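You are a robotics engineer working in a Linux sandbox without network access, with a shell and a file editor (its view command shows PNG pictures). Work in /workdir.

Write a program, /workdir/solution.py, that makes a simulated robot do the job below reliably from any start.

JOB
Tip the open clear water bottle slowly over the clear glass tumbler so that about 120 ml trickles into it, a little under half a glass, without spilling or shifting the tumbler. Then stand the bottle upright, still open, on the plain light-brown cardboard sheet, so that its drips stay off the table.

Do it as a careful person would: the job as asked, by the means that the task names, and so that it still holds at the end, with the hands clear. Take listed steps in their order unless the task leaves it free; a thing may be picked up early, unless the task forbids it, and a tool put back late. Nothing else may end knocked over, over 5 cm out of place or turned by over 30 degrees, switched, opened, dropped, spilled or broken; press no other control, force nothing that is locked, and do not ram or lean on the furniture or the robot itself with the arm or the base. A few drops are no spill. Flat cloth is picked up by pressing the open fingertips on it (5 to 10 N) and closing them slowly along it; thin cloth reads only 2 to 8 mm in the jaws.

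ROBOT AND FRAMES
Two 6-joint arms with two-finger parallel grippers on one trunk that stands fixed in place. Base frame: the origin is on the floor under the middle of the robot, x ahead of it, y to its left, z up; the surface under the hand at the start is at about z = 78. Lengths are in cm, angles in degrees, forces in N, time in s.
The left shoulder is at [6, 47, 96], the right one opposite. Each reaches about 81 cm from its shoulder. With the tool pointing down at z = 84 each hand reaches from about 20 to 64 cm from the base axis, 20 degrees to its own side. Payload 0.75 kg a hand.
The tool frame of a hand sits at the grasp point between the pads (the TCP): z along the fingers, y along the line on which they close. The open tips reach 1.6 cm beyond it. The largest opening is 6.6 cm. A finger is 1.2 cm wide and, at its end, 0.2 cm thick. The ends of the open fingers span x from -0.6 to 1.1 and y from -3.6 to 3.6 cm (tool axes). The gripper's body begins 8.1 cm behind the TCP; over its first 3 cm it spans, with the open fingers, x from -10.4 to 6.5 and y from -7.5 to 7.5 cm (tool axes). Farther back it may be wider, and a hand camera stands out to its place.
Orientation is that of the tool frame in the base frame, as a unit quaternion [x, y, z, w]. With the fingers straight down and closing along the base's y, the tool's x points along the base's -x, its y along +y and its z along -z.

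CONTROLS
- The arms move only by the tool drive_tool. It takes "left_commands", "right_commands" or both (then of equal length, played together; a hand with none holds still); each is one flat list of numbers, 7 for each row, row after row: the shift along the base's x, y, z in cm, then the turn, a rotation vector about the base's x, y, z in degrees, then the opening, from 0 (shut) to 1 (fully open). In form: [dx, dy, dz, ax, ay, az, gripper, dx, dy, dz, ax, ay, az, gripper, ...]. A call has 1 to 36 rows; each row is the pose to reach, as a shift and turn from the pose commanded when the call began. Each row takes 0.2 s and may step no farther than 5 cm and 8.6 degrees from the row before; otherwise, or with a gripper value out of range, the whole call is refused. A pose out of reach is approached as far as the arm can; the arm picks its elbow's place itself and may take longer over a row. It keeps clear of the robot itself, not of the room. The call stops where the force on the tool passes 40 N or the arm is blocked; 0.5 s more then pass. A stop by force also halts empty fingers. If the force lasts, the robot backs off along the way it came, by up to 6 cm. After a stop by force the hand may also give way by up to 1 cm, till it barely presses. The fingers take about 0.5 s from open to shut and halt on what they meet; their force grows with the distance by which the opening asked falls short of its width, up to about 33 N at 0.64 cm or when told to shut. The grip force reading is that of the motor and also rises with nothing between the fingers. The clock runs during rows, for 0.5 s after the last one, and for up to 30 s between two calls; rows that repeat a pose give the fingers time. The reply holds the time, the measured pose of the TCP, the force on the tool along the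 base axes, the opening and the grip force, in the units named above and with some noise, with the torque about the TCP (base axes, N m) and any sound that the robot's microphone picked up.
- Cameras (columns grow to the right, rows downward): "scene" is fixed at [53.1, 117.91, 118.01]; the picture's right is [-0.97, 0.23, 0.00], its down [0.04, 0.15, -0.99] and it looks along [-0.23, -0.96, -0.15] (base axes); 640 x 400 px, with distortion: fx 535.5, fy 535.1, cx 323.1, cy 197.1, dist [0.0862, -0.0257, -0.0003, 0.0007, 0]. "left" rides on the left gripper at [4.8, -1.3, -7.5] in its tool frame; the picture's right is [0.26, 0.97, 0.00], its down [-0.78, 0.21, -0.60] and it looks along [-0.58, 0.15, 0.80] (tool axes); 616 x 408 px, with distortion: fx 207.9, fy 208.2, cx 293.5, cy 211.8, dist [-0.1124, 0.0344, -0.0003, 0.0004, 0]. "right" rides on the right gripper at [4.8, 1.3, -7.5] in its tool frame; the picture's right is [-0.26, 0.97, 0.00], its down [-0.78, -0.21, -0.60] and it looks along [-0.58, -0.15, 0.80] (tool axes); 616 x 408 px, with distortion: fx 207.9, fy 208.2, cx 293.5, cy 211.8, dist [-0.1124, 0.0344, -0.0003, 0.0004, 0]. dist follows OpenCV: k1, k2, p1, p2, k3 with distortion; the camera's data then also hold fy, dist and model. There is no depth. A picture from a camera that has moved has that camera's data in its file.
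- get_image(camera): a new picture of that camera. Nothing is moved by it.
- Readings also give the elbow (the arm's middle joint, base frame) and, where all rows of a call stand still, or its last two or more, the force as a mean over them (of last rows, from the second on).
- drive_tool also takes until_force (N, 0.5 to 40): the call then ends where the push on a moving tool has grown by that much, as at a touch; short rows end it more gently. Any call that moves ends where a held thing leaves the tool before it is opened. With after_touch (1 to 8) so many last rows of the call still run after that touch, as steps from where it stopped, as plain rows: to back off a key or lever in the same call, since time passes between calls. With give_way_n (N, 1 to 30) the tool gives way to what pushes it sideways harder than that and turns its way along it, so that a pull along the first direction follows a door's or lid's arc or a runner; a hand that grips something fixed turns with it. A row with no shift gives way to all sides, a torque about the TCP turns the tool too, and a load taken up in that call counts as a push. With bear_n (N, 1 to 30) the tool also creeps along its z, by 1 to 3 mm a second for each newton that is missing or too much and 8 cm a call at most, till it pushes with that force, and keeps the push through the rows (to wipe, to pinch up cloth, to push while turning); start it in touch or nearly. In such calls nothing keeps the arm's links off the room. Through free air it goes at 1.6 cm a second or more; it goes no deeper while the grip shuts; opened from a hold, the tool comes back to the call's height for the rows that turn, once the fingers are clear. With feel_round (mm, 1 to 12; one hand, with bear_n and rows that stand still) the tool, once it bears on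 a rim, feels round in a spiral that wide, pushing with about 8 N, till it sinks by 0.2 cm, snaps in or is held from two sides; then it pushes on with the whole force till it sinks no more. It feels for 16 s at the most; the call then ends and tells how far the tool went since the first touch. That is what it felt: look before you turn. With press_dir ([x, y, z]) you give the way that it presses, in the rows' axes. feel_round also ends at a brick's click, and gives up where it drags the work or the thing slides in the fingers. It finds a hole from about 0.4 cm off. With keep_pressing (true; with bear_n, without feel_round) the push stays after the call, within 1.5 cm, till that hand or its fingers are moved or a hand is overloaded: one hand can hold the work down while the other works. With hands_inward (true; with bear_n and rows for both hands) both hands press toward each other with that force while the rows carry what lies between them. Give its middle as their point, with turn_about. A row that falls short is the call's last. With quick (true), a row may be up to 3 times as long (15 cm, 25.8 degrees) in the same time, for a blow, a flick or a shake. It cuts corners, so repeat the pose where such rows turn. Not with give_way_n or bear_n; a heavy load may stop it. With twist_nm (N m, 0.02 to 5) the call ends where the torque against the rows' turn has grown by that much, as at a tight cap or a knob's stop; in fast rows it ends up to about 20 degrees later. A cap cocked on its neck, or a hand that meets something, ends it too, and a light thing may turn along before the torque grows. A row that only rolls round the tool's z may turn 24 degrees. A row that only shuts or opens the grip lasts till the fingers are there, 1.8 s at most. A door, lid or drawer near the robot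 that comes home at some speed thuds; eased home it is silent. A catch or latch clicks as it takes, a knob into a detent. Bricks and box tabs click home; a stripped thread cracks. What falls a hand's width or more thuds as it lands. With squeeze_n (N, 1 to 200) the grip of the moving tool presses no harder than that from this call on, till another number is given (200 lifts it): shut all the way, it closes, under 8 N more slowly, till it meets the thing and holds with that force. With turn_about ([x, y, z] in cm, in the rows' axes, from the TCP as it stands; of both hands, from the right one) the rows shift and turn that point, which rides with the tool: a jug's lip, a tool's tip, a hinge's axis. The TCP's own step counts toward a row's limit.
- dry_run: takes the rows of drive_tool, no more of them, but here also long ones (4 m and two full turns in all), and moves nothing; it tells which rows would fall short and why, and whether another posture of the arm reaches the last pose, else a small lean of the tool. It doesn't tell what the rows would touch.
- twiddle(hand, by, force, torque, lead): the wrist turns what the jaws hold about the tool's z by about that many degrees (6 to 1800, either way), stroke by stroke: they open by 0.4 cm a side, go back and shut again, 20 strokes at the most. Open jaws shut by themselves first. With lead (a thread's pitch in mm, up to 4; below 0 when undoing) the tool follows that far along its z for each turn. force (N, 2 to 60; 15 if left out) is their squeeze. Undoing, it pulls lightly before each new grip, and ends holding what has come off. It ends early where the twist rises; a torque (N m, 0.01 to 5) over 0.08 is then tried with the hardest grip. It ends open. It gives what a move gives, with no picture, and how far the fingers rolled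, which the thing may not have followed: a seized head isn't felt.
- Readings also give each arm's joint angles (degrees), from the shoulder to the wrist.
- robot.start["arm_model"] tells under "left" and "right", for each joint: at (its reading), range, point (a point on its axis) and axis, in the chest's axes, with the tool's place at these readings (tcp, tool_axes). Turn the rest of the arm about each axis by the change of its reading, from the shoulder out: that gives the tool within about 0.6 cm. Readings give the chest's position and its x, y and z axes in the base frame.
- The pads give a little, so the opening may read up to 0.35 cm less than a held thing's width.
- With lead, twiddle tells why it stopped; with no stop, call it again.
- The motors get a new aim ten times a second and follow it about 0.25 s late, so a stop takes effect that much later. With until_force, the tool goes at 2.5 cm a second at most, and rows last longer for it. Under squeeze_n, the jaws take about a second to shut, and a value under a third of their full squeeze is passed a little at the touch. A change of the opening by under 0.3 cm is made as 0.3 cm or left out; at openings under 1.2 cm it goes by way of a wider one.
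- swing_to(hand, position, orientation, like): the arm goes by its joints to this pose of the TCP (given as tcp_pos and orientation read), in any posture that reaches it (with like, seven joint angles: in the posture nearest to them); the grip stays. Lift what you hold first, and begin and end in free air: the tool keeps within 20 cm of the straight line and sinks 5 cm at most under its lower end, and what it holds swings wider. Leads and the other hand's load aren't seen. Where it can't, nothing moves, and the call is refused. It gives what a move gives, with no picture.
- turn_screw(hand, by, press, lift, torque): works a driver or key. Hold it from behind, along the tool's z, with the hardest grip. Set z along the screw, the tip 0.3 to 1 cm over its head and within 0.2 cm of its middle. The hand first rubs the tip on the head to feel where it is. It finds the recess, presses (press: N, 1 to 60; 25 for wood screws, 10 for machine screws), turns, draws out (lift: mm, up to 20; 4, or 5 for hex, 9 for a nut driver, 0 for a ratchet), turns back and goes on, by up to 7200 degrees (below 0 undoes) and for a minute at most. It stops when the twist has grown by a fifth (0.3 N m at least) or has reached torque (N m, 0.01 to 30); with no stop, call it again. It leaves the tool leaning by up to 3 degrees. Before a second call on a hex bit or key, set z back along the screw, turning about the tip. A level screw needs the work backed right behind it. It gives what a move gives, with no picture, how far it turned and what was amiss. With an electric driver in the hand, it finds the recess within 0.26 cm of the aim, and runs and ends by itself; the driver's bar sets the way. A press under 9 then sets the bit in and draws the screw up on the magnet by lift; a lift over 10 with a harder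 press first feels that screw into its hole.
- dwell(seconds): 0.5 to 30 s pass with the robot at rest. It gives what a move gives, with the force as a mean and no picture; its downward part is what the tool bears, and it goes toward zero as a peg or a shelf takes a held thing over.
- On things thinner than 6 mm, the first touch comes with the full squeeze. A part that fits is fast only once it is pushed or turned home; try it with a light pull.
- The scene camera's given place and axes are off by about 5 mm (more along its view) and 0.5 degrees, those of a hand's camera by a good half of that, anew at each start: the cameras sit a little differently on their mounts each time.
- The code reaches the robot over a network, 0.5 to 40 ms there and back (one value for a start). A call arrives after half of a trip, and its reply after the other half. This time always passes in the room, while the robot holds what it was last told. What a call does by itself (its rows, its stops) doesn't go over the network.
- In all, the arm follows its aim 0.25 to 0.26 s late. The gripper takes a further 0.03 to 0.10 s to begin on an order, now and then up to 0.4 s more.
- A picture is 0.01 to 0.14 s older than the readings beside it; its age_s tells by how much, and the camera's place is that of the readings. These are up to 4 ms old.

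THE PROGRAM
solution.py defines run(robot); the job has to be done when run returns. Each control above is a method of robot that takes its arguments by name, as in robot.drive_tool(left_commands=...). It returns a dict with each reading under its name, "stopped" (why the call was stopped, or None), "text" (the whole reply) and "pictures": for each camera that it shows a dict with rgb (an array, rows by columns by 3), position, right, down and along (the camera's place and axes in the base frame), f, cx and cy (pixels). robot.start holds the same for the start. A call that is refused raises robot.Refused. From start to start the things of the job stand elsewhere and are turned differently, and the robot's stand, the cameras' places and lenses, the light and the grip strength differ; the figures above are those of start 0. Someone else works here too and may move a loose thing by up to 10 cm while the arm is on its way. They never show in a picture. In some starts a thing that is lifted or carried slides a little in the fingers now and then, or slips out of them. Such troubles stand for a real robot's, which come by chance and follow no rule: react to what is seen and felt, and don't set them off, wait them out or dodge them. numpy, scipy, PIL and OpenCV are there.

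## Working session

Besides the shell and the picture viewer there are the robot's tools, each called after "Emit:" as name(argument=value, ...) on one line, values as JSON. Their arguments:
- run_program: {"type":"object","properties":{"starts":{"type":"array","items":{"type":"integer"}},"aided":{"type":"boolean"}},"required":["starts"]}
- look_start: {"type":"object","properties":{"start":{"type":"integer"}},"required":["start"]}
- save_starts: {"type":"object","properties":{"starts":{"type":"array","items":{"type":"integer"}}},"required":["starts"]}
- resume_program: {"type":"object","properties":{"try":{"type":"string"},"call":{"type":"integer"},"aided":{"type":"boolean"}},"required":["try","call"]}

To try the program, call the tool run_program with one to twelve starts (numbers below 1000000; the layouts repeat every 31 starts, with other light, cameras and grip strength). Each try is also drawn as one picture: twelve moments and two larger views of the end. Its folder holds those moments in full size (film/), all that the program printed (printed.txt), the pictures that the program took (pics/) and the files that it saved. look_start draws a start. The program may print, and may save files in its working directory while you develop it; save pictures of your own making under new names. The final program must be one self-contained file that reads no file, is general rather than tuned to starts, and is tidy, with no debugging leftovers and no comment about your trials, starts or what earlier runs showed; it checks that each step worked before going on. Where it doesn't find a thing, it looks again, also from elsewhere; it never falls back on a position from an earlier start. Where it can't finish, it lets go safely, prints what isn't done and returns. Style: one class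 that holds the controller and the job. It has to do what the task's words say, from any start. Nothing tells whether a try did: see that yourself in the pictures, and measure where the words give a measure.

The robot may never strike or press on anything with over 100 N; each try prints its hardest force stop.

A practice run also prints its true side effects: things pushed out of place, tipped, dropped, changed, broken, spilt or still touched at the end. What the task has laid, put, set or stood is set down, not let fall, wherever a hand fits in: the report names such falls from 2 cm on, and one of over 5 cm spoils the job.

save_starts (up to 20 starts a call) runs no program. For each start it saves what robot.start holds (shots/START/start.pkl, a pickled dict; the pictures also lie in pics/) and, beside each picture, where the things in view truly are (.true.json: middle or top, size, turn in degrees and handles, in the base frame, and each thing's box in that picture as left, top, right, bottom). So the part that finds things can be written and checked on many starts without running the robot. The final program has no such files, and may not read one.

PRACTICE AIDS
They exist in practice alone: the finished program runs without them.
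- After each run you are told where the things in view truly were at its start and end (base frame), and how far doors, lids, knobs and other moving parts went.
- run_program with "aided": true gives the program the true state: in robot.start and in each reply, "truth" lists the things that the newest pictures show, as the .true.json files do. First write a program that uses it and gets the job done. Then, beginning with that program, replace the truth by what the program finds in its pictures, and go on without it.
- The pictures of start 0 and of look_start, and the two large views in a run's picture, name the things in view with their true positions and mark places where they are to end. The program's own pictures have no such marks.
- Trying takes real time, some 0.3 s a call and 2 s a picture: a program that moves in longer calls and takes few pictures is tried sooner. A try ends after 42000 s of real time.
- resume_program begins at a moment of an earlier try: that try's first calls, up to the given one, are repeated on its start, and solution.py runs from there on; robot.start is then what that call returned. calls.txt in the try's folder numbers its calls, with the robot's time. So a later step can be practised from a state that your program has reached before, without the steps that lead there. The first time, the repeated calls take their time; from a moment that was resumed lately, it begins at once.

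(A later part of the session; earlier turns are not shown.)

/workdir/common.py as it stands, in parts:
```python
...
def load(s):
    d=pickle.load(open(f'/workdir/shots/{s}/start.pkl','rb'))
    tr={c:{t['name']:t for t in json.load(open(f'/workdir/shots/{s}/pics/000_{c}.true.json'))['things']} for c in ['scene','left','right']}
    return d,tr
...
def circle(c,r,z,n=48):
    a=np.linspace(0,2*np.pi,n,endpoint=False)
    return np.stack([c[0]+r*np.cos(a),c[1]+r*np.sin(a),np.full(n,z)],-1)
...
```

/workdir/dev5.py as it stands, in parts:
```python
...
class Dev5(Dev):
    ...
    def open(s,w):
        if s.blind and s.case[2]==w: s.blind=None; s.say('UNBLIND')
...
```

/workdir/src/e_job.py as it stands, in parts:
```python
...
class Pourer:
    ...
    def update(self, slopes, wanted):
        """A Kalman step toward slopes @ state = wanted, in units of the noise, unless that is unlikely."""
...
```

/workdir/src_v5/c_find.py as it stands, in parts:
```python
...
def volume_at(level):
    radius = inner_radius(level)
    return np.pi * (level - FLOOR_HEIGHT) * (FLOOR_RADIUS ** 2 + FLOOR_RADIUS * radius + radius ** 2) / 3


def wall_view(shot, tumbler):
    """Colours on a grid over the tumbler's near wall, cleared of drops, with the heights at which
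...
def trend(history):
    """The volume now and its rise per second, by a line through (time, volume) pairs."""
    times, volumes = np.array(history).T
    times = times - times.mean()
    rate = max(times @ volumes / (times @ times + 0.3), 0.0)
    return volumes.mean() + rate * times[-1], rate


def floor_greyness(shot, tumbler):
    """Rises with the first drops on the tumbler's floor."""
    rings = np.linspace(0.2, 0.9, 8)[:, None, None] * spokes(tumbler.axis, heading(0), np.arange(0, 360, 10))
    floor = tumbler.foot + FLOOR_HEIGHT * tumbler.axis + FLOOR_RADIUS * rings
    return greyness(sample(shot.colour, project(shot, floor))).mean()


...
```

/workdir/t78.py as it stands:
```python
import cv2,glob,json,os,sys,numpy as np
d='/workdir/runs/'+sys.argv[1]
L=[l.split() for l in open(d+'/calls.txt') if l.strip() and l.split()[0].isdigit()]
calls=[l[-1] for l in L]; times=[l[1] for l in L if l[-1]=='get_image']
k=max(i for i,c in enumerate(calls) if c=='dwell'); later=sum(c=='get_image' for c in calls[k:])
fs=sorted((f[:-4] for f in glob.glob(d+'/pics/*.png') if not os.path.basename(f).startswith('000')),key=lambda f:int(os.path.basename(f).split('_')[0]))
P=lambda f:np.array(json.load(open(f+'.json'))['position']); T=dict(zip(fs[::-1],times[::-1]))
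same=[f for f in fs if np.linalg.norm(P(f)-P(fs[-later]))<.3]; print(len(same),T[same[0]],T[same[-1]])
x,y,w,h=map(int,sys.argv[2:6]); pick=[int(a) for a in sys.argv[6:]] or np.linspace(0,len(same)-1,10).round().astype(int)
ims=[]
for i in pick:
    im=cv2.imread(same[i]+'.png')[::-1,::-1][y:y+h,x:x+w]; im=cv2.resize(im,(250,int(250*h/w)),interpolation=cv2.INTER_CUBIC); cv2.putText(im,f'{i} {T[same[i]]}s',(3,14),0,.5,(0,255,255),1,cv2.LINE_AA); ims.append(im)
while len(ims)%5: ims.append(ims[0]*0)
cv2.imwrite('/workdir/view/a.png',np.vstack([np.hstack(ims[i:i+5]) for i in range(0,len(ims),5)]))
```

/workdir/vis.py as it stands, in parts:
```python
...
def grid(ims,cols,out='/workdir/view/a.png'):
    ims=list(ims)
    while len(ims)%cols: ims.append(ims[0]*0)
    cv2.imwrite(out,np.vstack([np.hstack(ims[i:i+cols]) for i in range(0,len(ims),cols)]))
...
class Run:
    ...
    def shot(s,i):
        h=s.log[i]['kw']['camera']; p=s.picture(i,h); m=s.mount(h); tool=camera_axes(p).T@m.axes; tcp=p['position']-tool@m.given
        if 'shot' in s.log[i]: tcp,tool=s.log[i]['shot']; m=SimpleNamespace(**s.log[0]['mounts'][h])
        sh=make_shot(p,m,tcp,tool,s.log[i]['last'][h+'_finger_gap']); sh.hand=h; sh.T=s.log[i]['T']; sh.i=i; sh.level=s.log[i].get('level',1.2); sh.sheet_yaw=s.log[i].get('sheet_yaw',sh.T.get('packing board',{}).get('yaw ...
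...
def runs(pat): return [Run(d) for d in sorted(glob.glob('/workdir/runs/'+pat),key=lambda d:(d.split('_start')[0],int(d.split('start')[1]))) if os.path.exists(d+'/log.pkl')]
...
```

View /workdir/view/a.png

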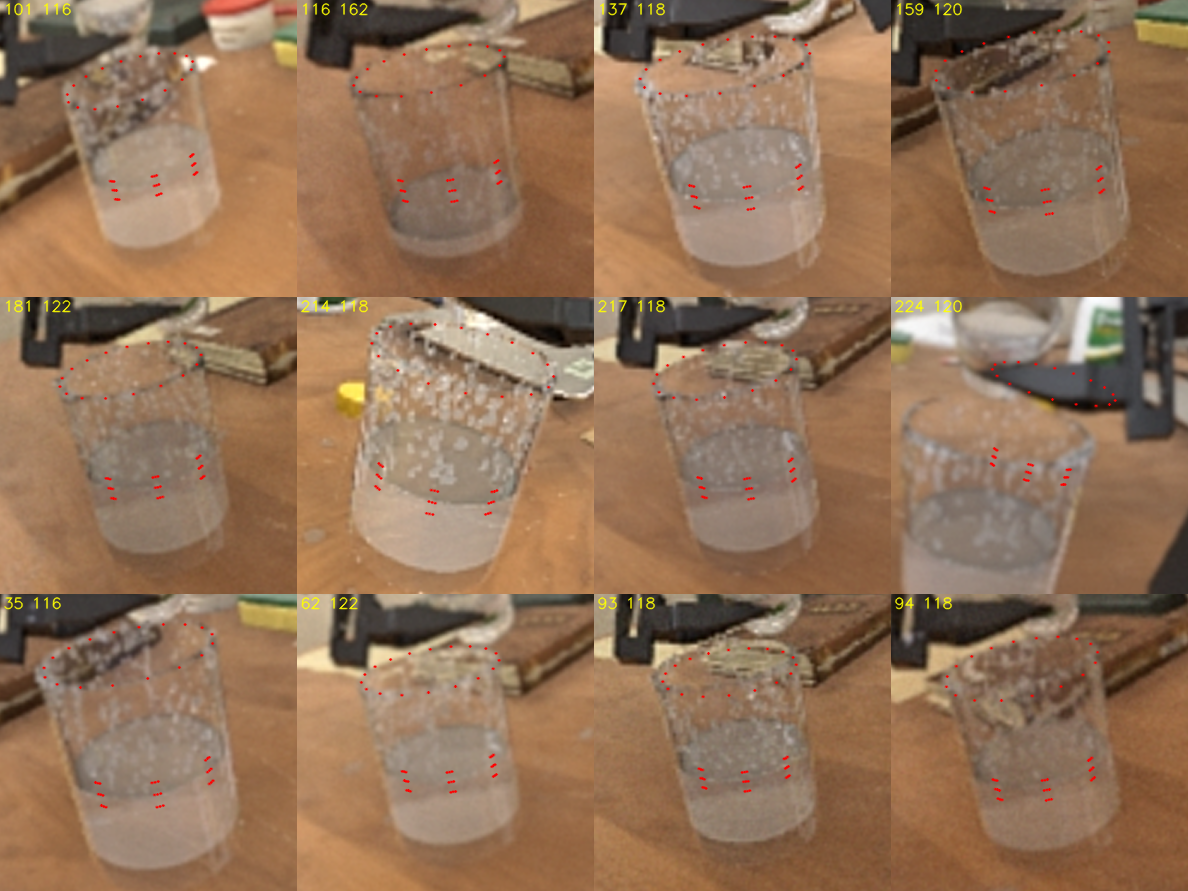

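View /workdir/view/b.png

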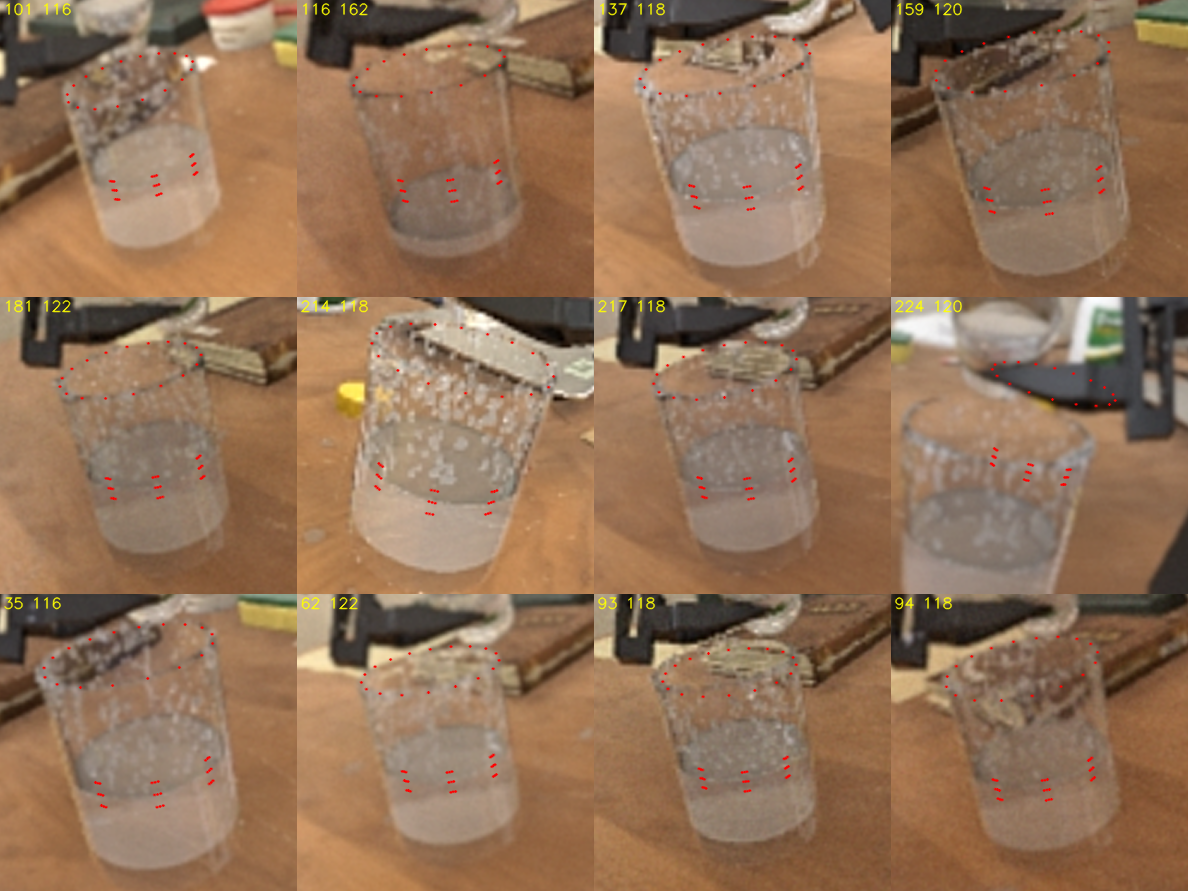

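```bash
cd /workdir; python3 t78.py 037_start116 230 110 160 200 0 18 19 20 21 22 23 25 28 29; ls t*.py | tr '\n' ' '; cat dev1.py; cat vis.py
```

```text
30 307.7 336.0
t1.py t10.py t11.py t12.py t13.py t14.py t15.py t16.py t17.py t18.py t19.py t2.py t20.py t21.py t22.py t23.py t24.py t25.py t26.py t27.py t28.py t29.py t3.py t30.py t31.py t32.py t33.py t34.py t35.py t36.py t37.py t38.py t39.py t4.py t40.py t41.py t42.py t43.py t44.py t45.py t46.py t47.py t48.py t49.py t5.py t50.py t51.py t52.py t53.py t54.py t55.py t56.py t57.py t58.py t59.py t6.py t60.py t61.py t62.py t63.py t64.py t65.py t66.py t67.py t68.py t7.py t70.py t71.py t72.py t73.py t74.py t75.py t76.py t77.py t78.py t79.py t8.py t80.py t9.py tbl.py tq.py def true_err(r,P):
    return ' '.join(f"{n[0]}{(P.place(n)-r.true(m))[:2]}" for n,m in [('bottle','water bottle'),('tumbler','tumbler'),('sheet','packing board')] if m in r.truth)
class Dev(Pourer):
    def __init__(s,r):
        Pourer.__init__(s,r); r.log[0]['mounts']={h:dict(axes=m.axes,given=m.given,position=m.position) for h,m in s.mounts.items()}
        for n in 'survey reach_for_bottle close_in measure_grip take_bottle carry come_alongside aim trickle pour set_down stand_bottle back_off locate glimpse lift set_fingers on_sheet put_away withdraw'.split(): s.wrap(n)
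    def say(s,*a):
        t=' '.join(str(x) for x in a); s.robot.log[-1].setdefault('say',[]).append(t); open('say.txt','a').write(f"[{len(s.robot.log)-1} {s.reading['time_s']}] {t}\n")
    def wrap(s,n):
        f=getattr(s,n)
        def g(*a,**k):
            try: v=f(*a,**k)
            except (Setback,Failure) as e: s.say(n,'RAISED',type(e).__name__,e); raise
            r=s.robot; b=r.truth.get('water bottle',{})
            o=f"{n} {[x for x in a if isinstance(x,str)] or ''} -> {v if not isinstance(v,SimpleNamespace) else 'ok'} {s.hand}"
            if n in('survey','spot'): o+=' '+true_err(r,s)+(f" at {s.place(a[1])[:2]}" if n=='spot' else '')
            elif s.grip is not None and s.hand and n not in ('glimpse','locate','take_bottle','pour','carry'):
                ft,ax=s.held_bottle(); u=usual_grip()
                o+=f" gap {s.gap(s.hand)} grip {np.round(s.grip.foot+9.5*s.grip.axis,1)} {np.round(np.degrees(np.cross(u.axis,s.grip.axis)))} mid {np.round(ft+10.65*ax,1)} tilt {tilt(ax):.1f}"
            if n=='measure_grip': o+=f" q {getattr(s.grip,'quality',0):.2f}"
            if n in('measure_grip','close_in','stand_bottle'): o+=f" TRUE {b.get('centre')} {b.get('tilt')}"
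            if n=='trickle':
                o+=f" level {s.level:.2f} vol {s.poured():.0f}"; print(f"trickle {v} {s.poured():.0f} ml",end='; ')
            if n=='come_alongside' and v: s.robot.log[-1]['scene']=(v.tumbler.foot,v.tumbler.axis); o+=f" match {v.tumbler.match}"
            s.say(o); return v
        setattr(s,n,g)
    def look(s,h):
        sh=Pourer.look(s,h); d=s.robot.log[-1]; d['shot']=(sh.tcp,sh.tool); d['state']=s.state.copy(); d['grip']=None if s.grip is None else (s.grip.foot,s.grip.axis); d['hand']=s.hand; d['level']=s.level; d['sheet_yaw']=s.sheet_yaw
        d['held']=None if s.grip is None else s.held_bottle(); s.last_shot=sh; return sh
    def send(s,rows,**k):
        try: v=Pourer.send(s,rows,**k)
        finally:
            s.robot.log[-1]['pose']={h:s.pose(h) for h in SIDES}
            if s.reading['stopped']: s.say('STOP',list(rows),s.reading['stopped'][:150])
        return v
    def move(s,goals,*a,**k):
        v=Pourer.move(s,goals,*a,**k)
        if not v: s.say('SHORT',{h:round(s.way_to(h,g),1) for h,g in goals.items()},s.robot.log[-1]['where'][4:])
        return v
    def gauge(s,shot,scene,*a):
        shows=Pourer.gauge(s,shot,scene,*a); s.trace(shot,scene,floor_greyness(shot,scene.tumbler),0,shows); return shows
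    def trace(s,shot,scene,wet,rate,shows):
        ft,ax=s.held_bottle(); b=s.robot.truth.get('water bottle',{})
        s.say(f"  tilt {tilt(ax):.1f} ({b.get('tilt')}) wet {wet:.3f} level {s.level:.2f} {shows} vol {s.poured():.0f} rate {rate:.1f} lip {lip_of(ft,ax)+scene.offset-scene.tumbler.point} off {scene.offset}")
def job(r):
    P=Dev(r)
    try: P.run()
    finally: print(P.hand,'t',P.reading['time_s'],'calls',len(r.log),'stops',sum(bool(d.get('stopped')) for d in r.log))
def run(robot): dev_run(robot,job)
import glob,pickle,json
for f in sorted(glob.glob('/workdir/src/[abcd]_*.py')): exec(compile(open(f).read(),f,'exec'))
np.set_printoptions(precision=2,suppress=True,linewidth=200)
def mount_of(start,h):
    p=start['pictures'][h]; R=Rotation.from_quat(start[h+'_orientation']).as_matrix()
    return SimpleNamespace(axes=np.array([p['right'],p['down'],p['along']])@R,position=R.T@(p['position']-np.array(start[h+'_tcp_pos'])),shift=np.zeros(3))
def draw(shot,pieces,k=1,box=None,txt='',col=(0,0,255)):
    im=np.uint8(np.clip(np.exp(shot.colour)-12,0,255)*(.6+.4*shot.free[...,None]))[:,:,::-1]
    if box is None: box=(0,0,im.shape[1],im.shape[0])
    x0,y0,w,h=[int(v) for v in box]
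    im=cv2.warpAffine(im,np.array([[k,0,-k*x0],[0,k,-k*y0]],float),(int(w*k),int(h*k)),flags=cv2.INTER_CUBIC)
    for p in pieces:
        for u in project(shot,p.points if hasattr(p,'points') else p): cv2.circle(im,tuple(np.int32((u-[x0,y0])*k*8)),6,col,-1,cv2.LINE_AA,3)
    cv2.putText(im,txt,(3,13),0,.45,(0,255,255),1,cv2.LINE_AA); return im
def grid(ims,cols,out='/workdir/view/a.png'):
    ims=list(ims)
    while len(ims)%cols: ims.append(ims[0]*0)
    cv2.imwrite(out,np.vstack([np.hstack(ims[i:i+cols]) for i in range(0,len(ims),cols)]))
import os
class Run:
    def __init__(s,name):
        s.dir=name if '/' in name else '/workdir/runs/'+name; s.name=os.path.basename(s.dir); s.start=int(s.name.split('start')[1])
        s.log=pickle.load(open(s.dir+'/log.pkl','rb')); s.mounts={}
        s.pics=[]; last=s.log[0]; truth={}
        for i,d in enumerate(s.log):
            if 'left_tcp_pos' in d: last=d
            truth={**truth,**d.get('truth',{})}; d['T']=truth; d['last']=last
            if d['call']=='get_image': s.pics.append((i,d['kw']['camera']))
    def picture(s,i,h):
        fs=sorted((f[:-4] for f in glob.glob(s.dir+'/pics/*.png') if not os.path.basename(f).startswith('000')),key=lambda f:int(os.path.basename(f).split('_')[0]))
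        f=fs[len(fs)-len(s.pics)+s.pics.index((i,h))]; assert f.endswith(h),(f,h)
        p=json.load(open(f+'.json')); p['rgb']=cv2.imread(f+'.png')[:,:,::-1]
        for k in ('position','right','down','along'): p[k]=np.array(p[k])
        return p
    def mount(s,h):
        if h not in s.mounts:
            i=[i for i,c in s.pics if c==h][0]; d=dict(s.log[i]['last']); d['pictures']={h:s.picture(i,h)}
            s.mounts[h]=find_mount(d['pictures'][h],np.array(d[h+'_tcp_pos']),Rotation.from_quat(d[h+'_orientation']).as_matrix(),d[h+'_finger_gap'])
        return s.mounts[h]
    def shot(s,i):
        h=s.log[i]['kw']['camera']; p=s.picture(i,h); m=s.mount(h); tool=camera_axes(p).T@m.axes; tcp=p['position']-tool@m.given
        if 'shot' in s.log[i]: tcp,tool=s.log[i]['shot']; m=SimpleNamespace(**s.log[0]['mounts'][h])
        sh=make_shot(p,m,tcp,tool,s.log[i]['last'][h+'_finger_gap']); sh.hand=h; sh.T=s.log[i]['T']; sh.i=i; sh.level=s.log[i].get('level',1.2); sh.sheet_yaw=s.log[i].get('sheet_yaw',sh.T.get('packing board',{}).get('yaw',0)+2); return sh
    def true(s,name,i=-1): return at_height(s.log[i]['T'][name]['centre'],78.)
def runs(pat): return [Run(d) for d in sorted(glob.glob('/workdir/runs/'+pat),key=lambda d:(d.split('_start')[0],int(d.split('start')[1]))) if os.path.exists(d+'/log.pkl')]
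def ring_pts(c,r,n=40): return c+r*spokes(UP,heading(0),np.linspace(0,360,n))
```

View /workdir/view/a.png

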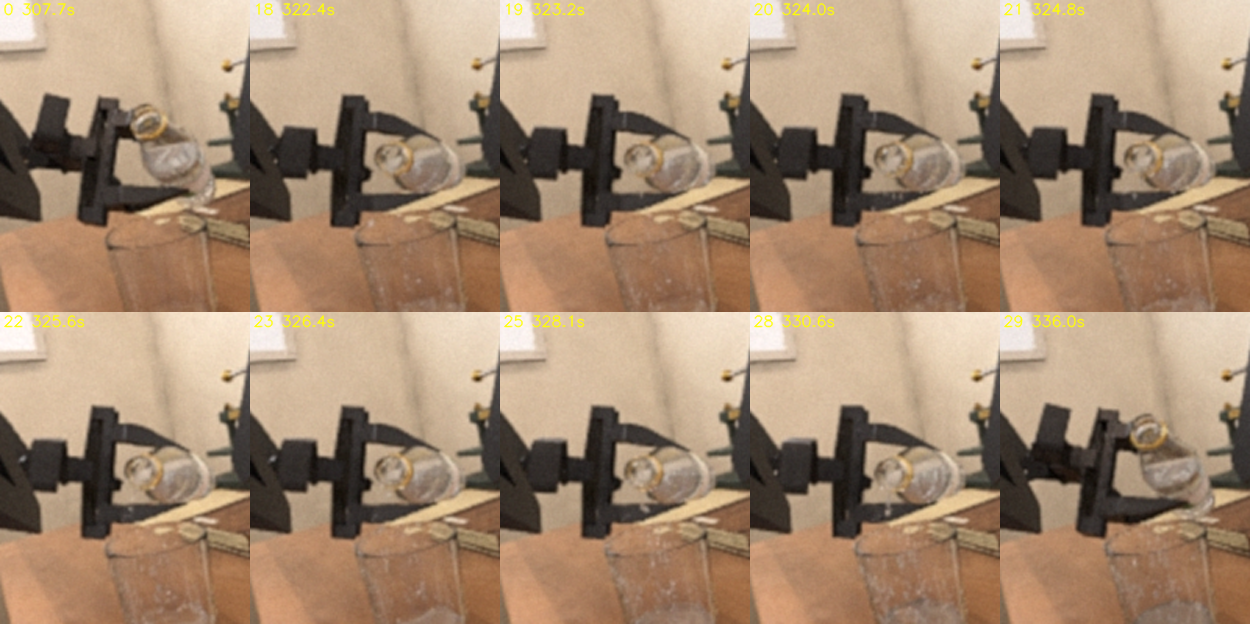

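```bash
cd /workdir; grep -l "water_level" t*.py; ls runs | sed 's/_start.*//' | sort | uniq -c | tr '\n' ' '; nproc
```

```text
t21.py
t22.py
t27.py
t28.py
      1 003       1 004       1 005      12 006       2 007       2 008       1 009       1 010       1 011       1 012       6 013       1 014       1 015       1 016       6 017       6 018      12 019      12 020       1 021       1 022       3 023      12 024       8 025       5 026      12 027      12 028      12 029      12 030      12 031       7 032       1 033       1 034       1 035       6 036      12 037 2
```

```bash
cd /workdir
cat > t81.py <<'E'
# cache the wall views of every recorded pour
from vis import *
import sys,re
os.makedirs('gc',exist_ok=True)
for pat in sys.argv[1:]:
  for r in runs(pat+'_*'):
    scene=None; pours=[]
    for i,d in enumerate(r.log):
        if 'scene' in d:
            scene=SimpleNamespace(foot=d['scene'][0],axis=d['scene'][1]); pours.append(dict(name=r.name,tumbler=scene,frames=[],level0=d.get('level',1.2)))
        for t in d.get('say',[]):
            m=re.match(r'  tilt ([\d.]+) .* level ([\d.]+) (\w+)',t)
            if m and scene is not None and d['call']=='get_image':
                sh=r.shot(i); v=wall_view(sh,scene)
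                pours[-1]['frames'].append(dict(i=i,t=d['last']['time_s'],tilt=float(m[1]),level=float(m[2]),shows=m[3]=='True',colours=v.colours.astype(np.float32),grey=floor_greyness(sh,scene)))
                pours[-1].update(near=v.near,far=v.far,position=sh.position)
    pours=[p for p in pours if len(p['frames'])>3]
    pickle.dump(pours,open('gc/'+r.name+'.pkl','wb')); print(r.name[-3:],[len(p['frames']) for p in pours],end=' ',flush=True)
E
(python3 t81.py 037 028 029 024 > gc1.txt 2>&1 &  python3 t81.py 027 026 025 020 019 > gc2.txt 2>&1; wait); cat gc1.txt gc2.txt | tail -c 2500; grep -n "CONTRASTS" src/*.py | head -3
```

```text
t35 [52] t62 [51] t93 [49] t94 [55] 101 [50] 116 [31] 137 [50] 159 [52] 181 [52] 214 [52] 217 [50] 224 [51] t35 [50] t62 [55] t94 [51] 127 [53] 128 [52] 130 [54] 131 [51] 137 [52] 138 [50] 139 [55] 142 [54] 143 [53] t94 [53] 155 [49] 159 [50] 175 [51] 176 [50] 177 [56] 179 [46] 180 [49] 181 [51] 182 [51] 183 [50] 185 [56] t11 [27, 41] t26 [49] t27 [52] t28 [49] t29 [49] t30 [55] t33 [49] t35 [56] t47 [54] t50 [50] t55 [49] t56 [49] t93 [54] t94 [] t95 [50] t98 [53] 101 [50] 102 [53] 103 [48] 104 [46] 105 [49] 109 [52] 110 [55] 116 [54] t62 [52] t73 [48] t81 [53] t82 [52] t87 [52] t62 [] t65 [52] t73 [37, 28] t77 [48] t81 [54] t82 [47] t84 [51] t87 [47] rt0 [50] rt3 [51] rt4 [56] t11 [19] t15 [53] t19 [52] t20 [50] t21 [51] t22 [54] t24 [52] t25 [46] t26 [] rt2 [48] rt6 [51] rt7 [46] rt8 [53] rt9 [56] t10 [52] t11 [] t12 [53] t13 [49] t14 [51] t17 [55] t18 [55] src/b_vision.py:83:CONTRASTS = np.array([[1, 1, 1], [-3, 0, 3], [-2, 4, -2]]).T / 3  # brightness and two tints
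src/c_find.py:289:    return SimpleNamespace(colours=colours.reshape(-1, 3) @ CONTRASTS, near=near.ravel(), far=far.ravel())
```

```bash
cd /workdir; cat > gl.py <<'E'
from vis import *
def pours():
    out=[]
    for f in sorted(glob.glob('/workdir/gc/*.pkl')):
        out+=pickle.load(open(f,'rb'))
    return out
def view_of(p,k): return SimpleNamespace(colours=p['frames'][k]['colours'].astype(float),near=p['near'],far=p['far'])
def misfits(view,earlier,levels):
    def parts(level): return (view.near >= level).astype(int) + (view.far >= level)
    def misfit(level):
        labels = np.unique(3 * parts(levels[0]) + parts(level), return_inverse=True)[1]
        members = np.eye(labels.max() + 1)[labels]
        old, new = (c - (members.T @ c / members.sum(0)[:, None])[labels] for c in (earlier.colours, view.colours))
        shine = ((old * new).sum(1) @ members) / ((old ** 2).sum(1) @ members + 1e-6)
        return ((new - shine[labels, None] * old) ** 2).sum()
    return np.array([misfit(l) for l in levels])
E
cat > t82.py <<'E'
from gl import *
import sys
P=pours(); print(len(P))
# history of accepted levels for each pour: biggest accepted jump, frames without a reading after the first
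for p in P:
    F=p['frames']; L=np.array([f['level'] for f in F]); S=np.array([f['shows'] for f in F]); S[0]=False
    j=np.diff(L); first=np.argmax(S) if S.any() else -1
    fl=F[first]['level']
    if j[first:].max(initial=0)>.5 or fl>2.3 or (~S[first:]).sum()>3: print(p['name'],len(F),'first',first,fl,'maxjump',round(j[first:].max(initial=0),2),'miss',(~S[first:]).sum(),'end',L[-1])
fl=[next((f['level'] for f in p['frames'][1:] if f['shows']),0) for p in P]; print(np.sort(fl))
E
python3 t82.py
cat > t83.py <<'E'
from gl import *
import sys
name=sys.argv[1]; p=[p for p in pours() if p['name']==name][int(sys.argv[2])]
ks=[int(a) for a in sys.argv[3:]]; ims=[]
levels=np.r_[1.2,np.arange(1.3,7,.05)]
for k in ks:
    v,e=view_of(p,k),view_of(p,0); m=misfits(v,e,levels); sh=1-m/m[0]
    d=(v.colours-e.colours).reshape(-1,41,3)[::-1]
    a=np.uint8(np.clip(128+d[...,0]*300,0,255)); b=np.uint8(np.clip(128+d[...,1]*200,0,255))
    im=cv2.resize(np.hstack([a,b]),None,fx=2,fy=2,interpolation=cv2.INTER_NEAREST); im=cv2.cvtColor(im,cv2.COLOR_GRAY2BGR)
    pl=np.zeros((im.shape[0],70,3),np.uint8); H=im.shape[0]
    pts=np.c_[sh[1:]*70,H-(levels[1:]-1.35)/.05*2]; cv2.polylines(pl,[np.int32(pts)],False,(0,255,0)); pl[:,14]=90
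    im=np.hstack([im,pl]); f=p['frames'][k]; cv2.putText(im,f"{k} L{f['level']:.2f} {int(f['shows'])} m{m[0]:.0f} s{sh.max():.2f}",(2,12),0,.4,(0,255,255),1); ims.append(im)
grid(ims,5)
E
python3 t83.py 037_start116 0 17 19 20 21 22 23 24 26 28 30
```

```text
95
019_start12 53 first 23 2.65 maxjump 0.3 miss 4 end 4.55
019_start6 51 first 26 1.9 maxjump 0.55 miss 0 end 4.4
020_start4 56 first 27 2.65 maxjump 0.35 miss 0 end 4.4
024_start11 41 first 25 2.45 maxjump 0.5 miss 0 end 4.4
024_start28 49 first 23 2.65 maxjump 0.35 miss 6 end 4.3
024_start29 49 first 21 2.5 maxjump 0.3 miss 7 end 4.4
024_start47 54 first 35 2.45 maxjump 0.55 miss 1 end 4.35
024_start56 49 first 17 2.65 maxjump 0.3 miss 6 end 4.4
025_start73 28 first 20 3.6 maxjump 0.15 miss 0 end 4.35
027_start109 52 first 27 1.95 maxjump 0.5 miss 0 end 4.35
028_start94 51 first 27 2.25 maxjump 0.55 miss 0 end 4.2
029_start177 56 first 15 2.5 maxjump 0.4 miss 15 end 4.35
029_start180 49 first 22 2.4 maxjump 0.3 miss 2 end 4.35
029_start181 51 first 21 2.25 maxjump 0.3 miss 5 end 4.25
029_start185 56 first 28 1.85 maxjump 0.55 miss 0 end 4.45
037_start116 31 first 21 2.45 maxjump 1.5 miss 7 end 5.4
037_start181 52 first 23 2.45 maxjump 0.4 miss 5 end 4.4
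037_start94 55 first 29 2.05 maxjump 0.65 miss 0 end 4.3
[0.   1.65 1.7  1.7  1.7  1.7  1.7  1.7  1.75 1.75 1.75 1.75 1.75 1.75 1.75 1.75 1.75 1.8  1.8  1.8  1.8  1.8  1.8  1.8  1.8  1.8  1.85 1.85 1.85 1.85 1.85 1.85 1.85 1.85 1.85 1.85 1.9  1.9  1.9
 1.9  1.9  1.9  1.95 1.95 1.95 1.95 1.95 1.95 1.95 1.95 1.95 1.95 1.95 2.   2.   2.05 2.05 2.05 2.05 2.05 2.05 2.05 2.05 2.1  2.1  2.1  2.1  2.1  2.1  2.15 2.15 2.15 2.15 2.15 2.25 2.25 2.25 2.25
 2.25 2.3  2.3  2.3  2.3  2.4  2.45 2.45 2.45 2.45 2.5  2.5  2.65 2.65 2.65 2.65 3.6 ]
```

View /workdir/view/a.png

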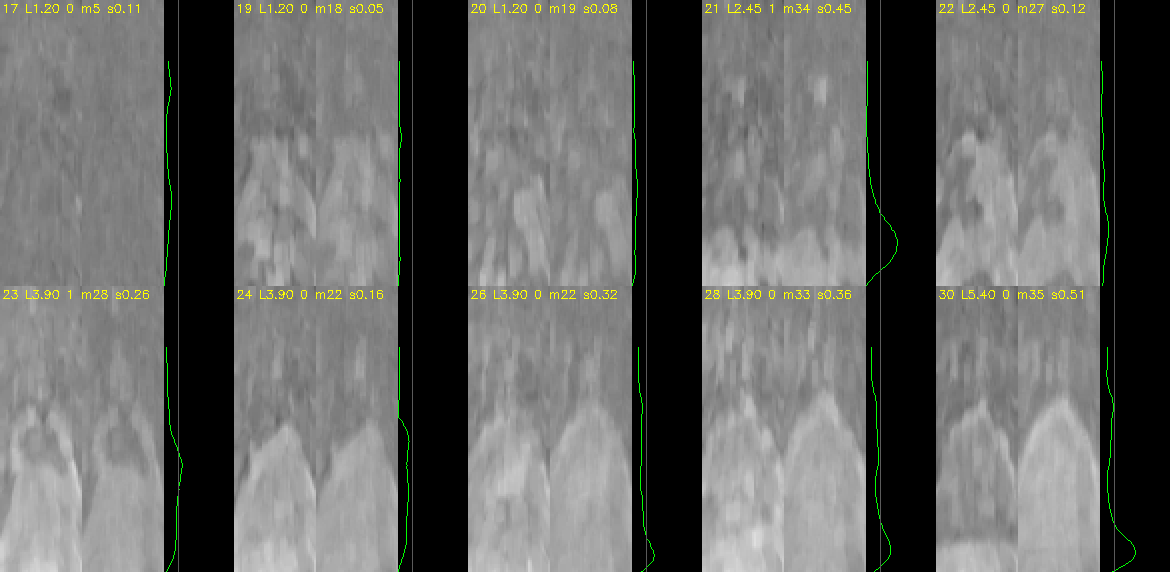

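```bash
cd /workdir; cat > t84.py <<'E'
from gl import *
from multiprocessing import Pool
def f(p):
    l0=p['frames'][0]['level'] if p['frames'][0]['level']>1.25 else 1.2
    levels=np.r_[l0,np.arange(l0+.1,7.5,.05)]; e=view_of(p,0)
    M=np.array([misfits(view_of(p,k),e,levels) for k in range(len(p['frames']))])
    return dict(name=p['name'],levels=levels,M=M,frames=[{k:v for k,v in fr.items() if k!='colours'} for fr in p['frames']])
if __name__=='__main__':
    with Pool(2) as pool: R=pool.map(f,pours())
    pickle.dump(R,open('gm.pkl','wb'))
E
time OMP_NUM_THREADS=1 OPENBLAS_NUM_THREADS=1 python3 t84.py
cat > t85.py <<'E'
import pickle,numpy as np,cv2,sys
R=pickle.load(open('gm.pkl','rb'))
a,b=int(sys.argv[1]),int(sys.argv[2]); ims=[]
for p in R[a:b]:
    S=1-p['M']/(p['M'][:,:1]+1e-6); n=len(S); H=np.zeros((110,60)); lv=p['levels']
    idx=np.round((lv-1.2)/.05).astype(int); ok=idx<110
    H[idx[ok],:min(n,60)]=S.T[ok][:,:60]
    im=cv2.cvtColor(cv2.resize(np.uint8(np.clip(H[::-1]*280,0,255)),None,fx=2.5,fy=1.3,interpolation=cv2.INTER_NEAREST),cv2.COLOR_GRAY2BGR)
    for k in range(1,n):
        j=S[k].argmax()
        if S[k,j]>.2: cv2.circle(im,(int(k*2.5+1),int((110-idx[j])*1.3)),1,(0,0,255),-1)
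    cv2.putText(im,p['name'].replace('_start',' '),(2,11),0,.4,(0,255,255),1); ims.append(im)
while len(ims)%8: ims.append(ims[0]*0)
cv2.imwrite('view/a.png',np.vstack([np.hstack(ims[i:i+8]) for i in range(0,len(ims),8)]))
E
python3 t85.py 0 48; cp view/a.png view/b.png; python3 t85.py 48 96
```

```text
real	3m22.481s
user	6m21.462s
sys	0m17.308s
```

View /workdir/view/b.png

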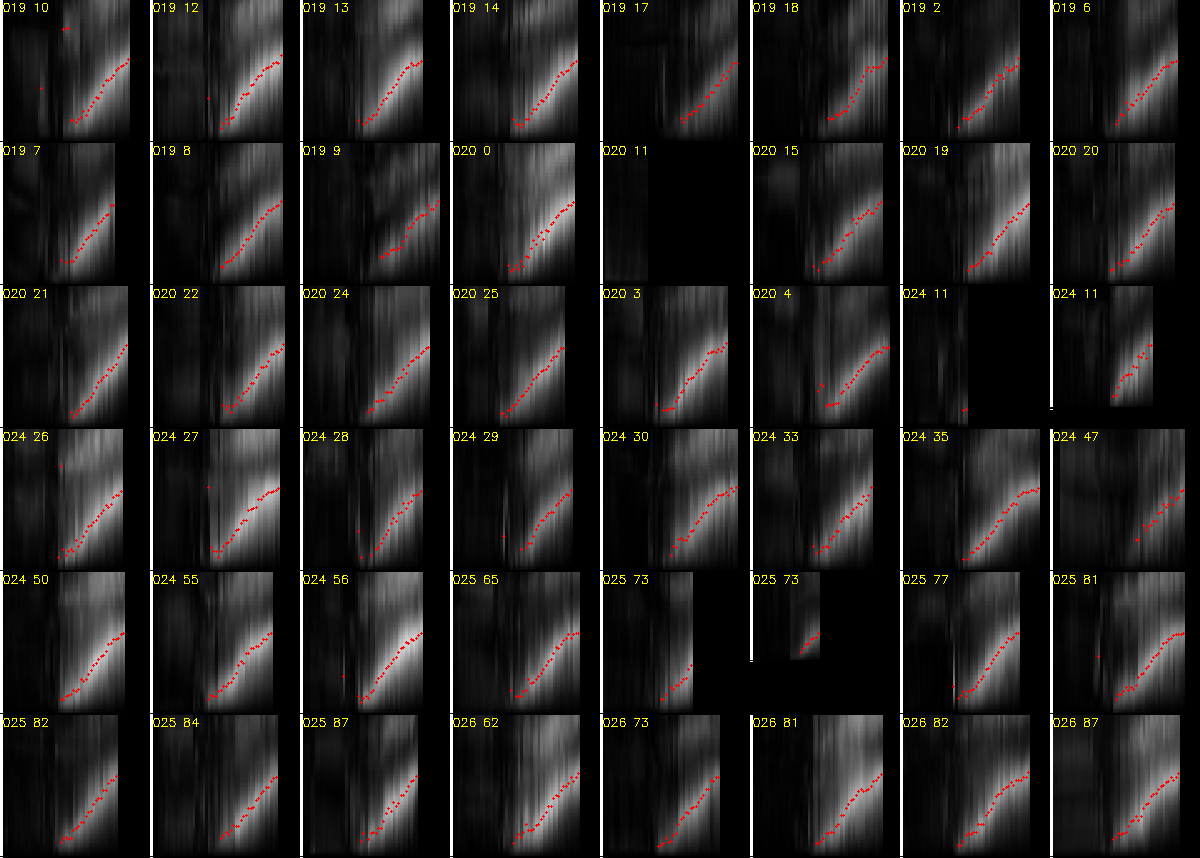

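View /workdir/view/a.png

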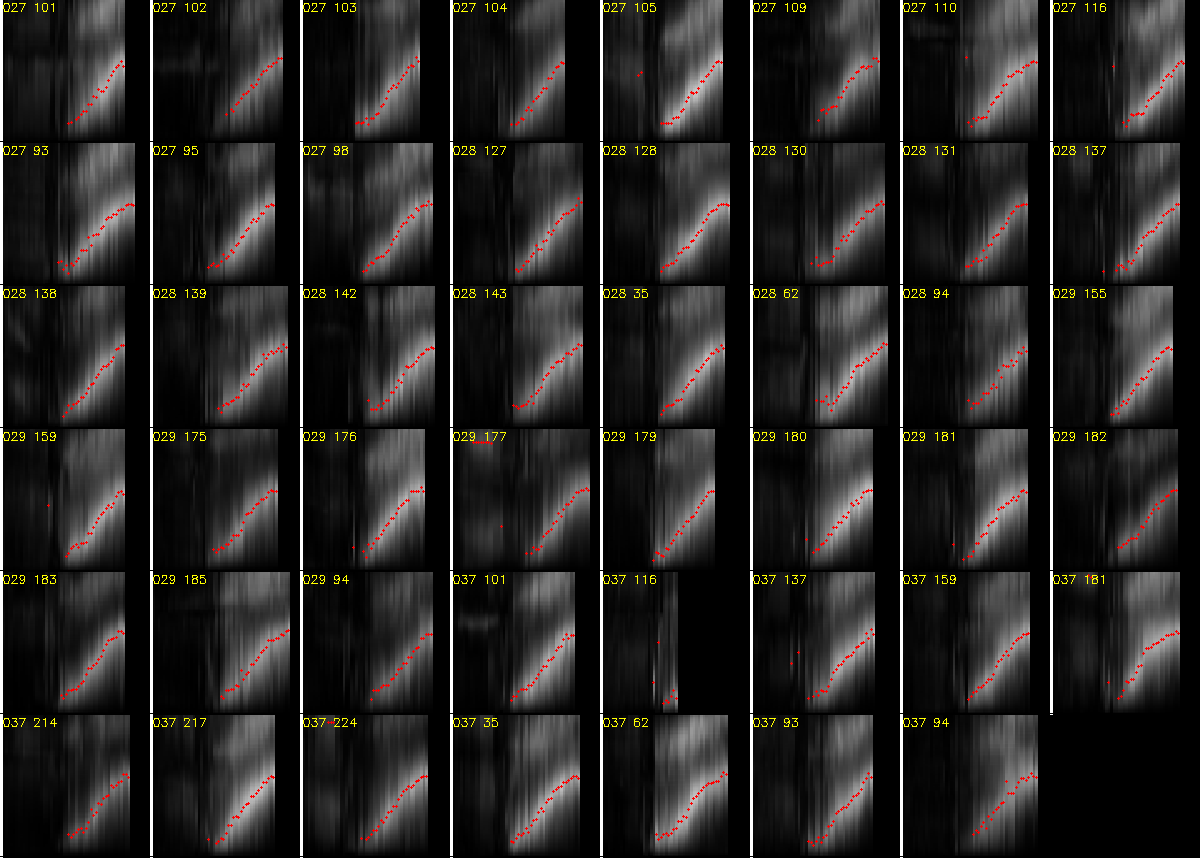

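```bash
cd /workdir; cat > t86.py <<'E'
import pickle,numpy as np
from vis import volume_at,trend
R=pickle.load(open('gm.pkl','rb'))
def play(p,mode,tol=.7,rise=1.5):
    lv=p['levels']; level=lv[0]; prev=-9; out=[]; hist=[]; stop=None
    for k,(m,f) in enumerate(zip(p['M'],p['frames'])):
        last=k==len(p['frames'])-1
        ok=(lv<level+(3 if last else rise))&((lv>=level-.4001) if mode=='old' else True); ok[0]=True
        j=np.where(ok,m,1e9).argmin(); share=1-m[j]/(m[0]+1e-6); c=lv[j]; shows=share>.2
        if mode=='any': shows&=last or abs(c-prev)<tol; prev=c
        if mode=='strong':
            s=shows; shows&=last or abs(c-prev)<tol
            if s: prev=c
        if mode=='strong2':
            s=shows; shows&=last or abs(c-prev)<tol
            prev=c if s else level
        if shows: level=c
        out.append((level,shows)); hist.append((f['t'],volume_at(level)*1.04)); v,r=trend(hist[-5:])
        if stop is None and v+.3*r>=120 and not last: stop=k
    return np.array(out),stop
for mode,tol in (('old',0),('free',0),('any',.7),('strong',.7),('strong',.5),('strong2',.7)):
    ex=[];miss=[];first=[];st=[];end=[]
    for p in R:
        o,stop=play(p,mode,tol); f,_=play(p,'free'); ref=np.minimum.accumulate(f[::-1,0])[::-1]
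        ex.append((o[:,0]-ref).max()); miss.append(((o[:,1]==0)&(ref>2.2)&(ref>p['levels'][0]+.1)).sum()); st.append(None if stop is None else stop-(len(o)-2)); end.append(o[-1,0]-f[-1,0])
    ex=np.array(ex); print(mode,tol,'excess>.8:',[(R[i]['name'],round(ex[i],2)) for i in np.where(ex>.8)[0]][:12],'\n   misses',sum(miss),max(miss),'stop',{s:st.count(s) for s in set(st)},'end',np.abs(end).max().round(2))
E
python3 t86.py
```

```text
old 0 excess>.8: [('019_start12', np.float64(0.9)), ('020_start4', np.float64(0.85)), ('024_start28', np.float64(0.9)), ('024_start56', np.float64(0.95)), ('029_start177', np.float64(1.05)), ('037_start116', np.float64(3.5))] 
   misses 2 1 stop {None: 50, 0: 35, -2: 3, -4: 1, -1: 6} end 3.5
free 0 excess>.8: [('019_start12', np.float64(0.9)), ('020_start4', np.float64(0.85)), ('024_start28', np.float64(0.9)), ('024_start56', np.float64(0.95)), ('029_start177', np.float64(1.05)), ('037_start116', np.float64(2.25))] 
   misses 2 1 stop {None: 51, 0: 34, -2: 3, -4: 1, -1: 6} end 0.0
any 0.7 excess>.8: [('020_start4', np.float64(0.85)), ('024_start28', np.float64(0.9)), ('024_start56', np.float64(0.95)), ('029_start177', np.float64(1.05)), ('037_start116', np.float64(0.8))] 
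   misses 3 1 stop {None: 51, 0: 34, -2: 3, -4: 1, -1: 6} end 0.0
strong 0.7 excess>.8: [('020_start4', np.float64(0.8)), ('029_start177', np.float64(1.05))] 
   misses 6 2 stop {None: 51, 0: 34, -2: 3, -4: 1, -1: 6} end 0.0
strong 0.5 excess>.8: [('020_start4', np.float64(0.8)), ('029_start177', np.float64(1.05))] 
   misses 13 3 stop {None: 51, 0: 34, -2: 3, -4: 1, -1: 6} end 0.0
strong2 0.7 excess>.8: [('020_start4', np.float64(0.8)), ('029_start177', np.float64(1.05))] 
   misses 7 3 stop {None: 51, 0: 34, -2: 3, -4: 1, -1: 6} end 0.0
```

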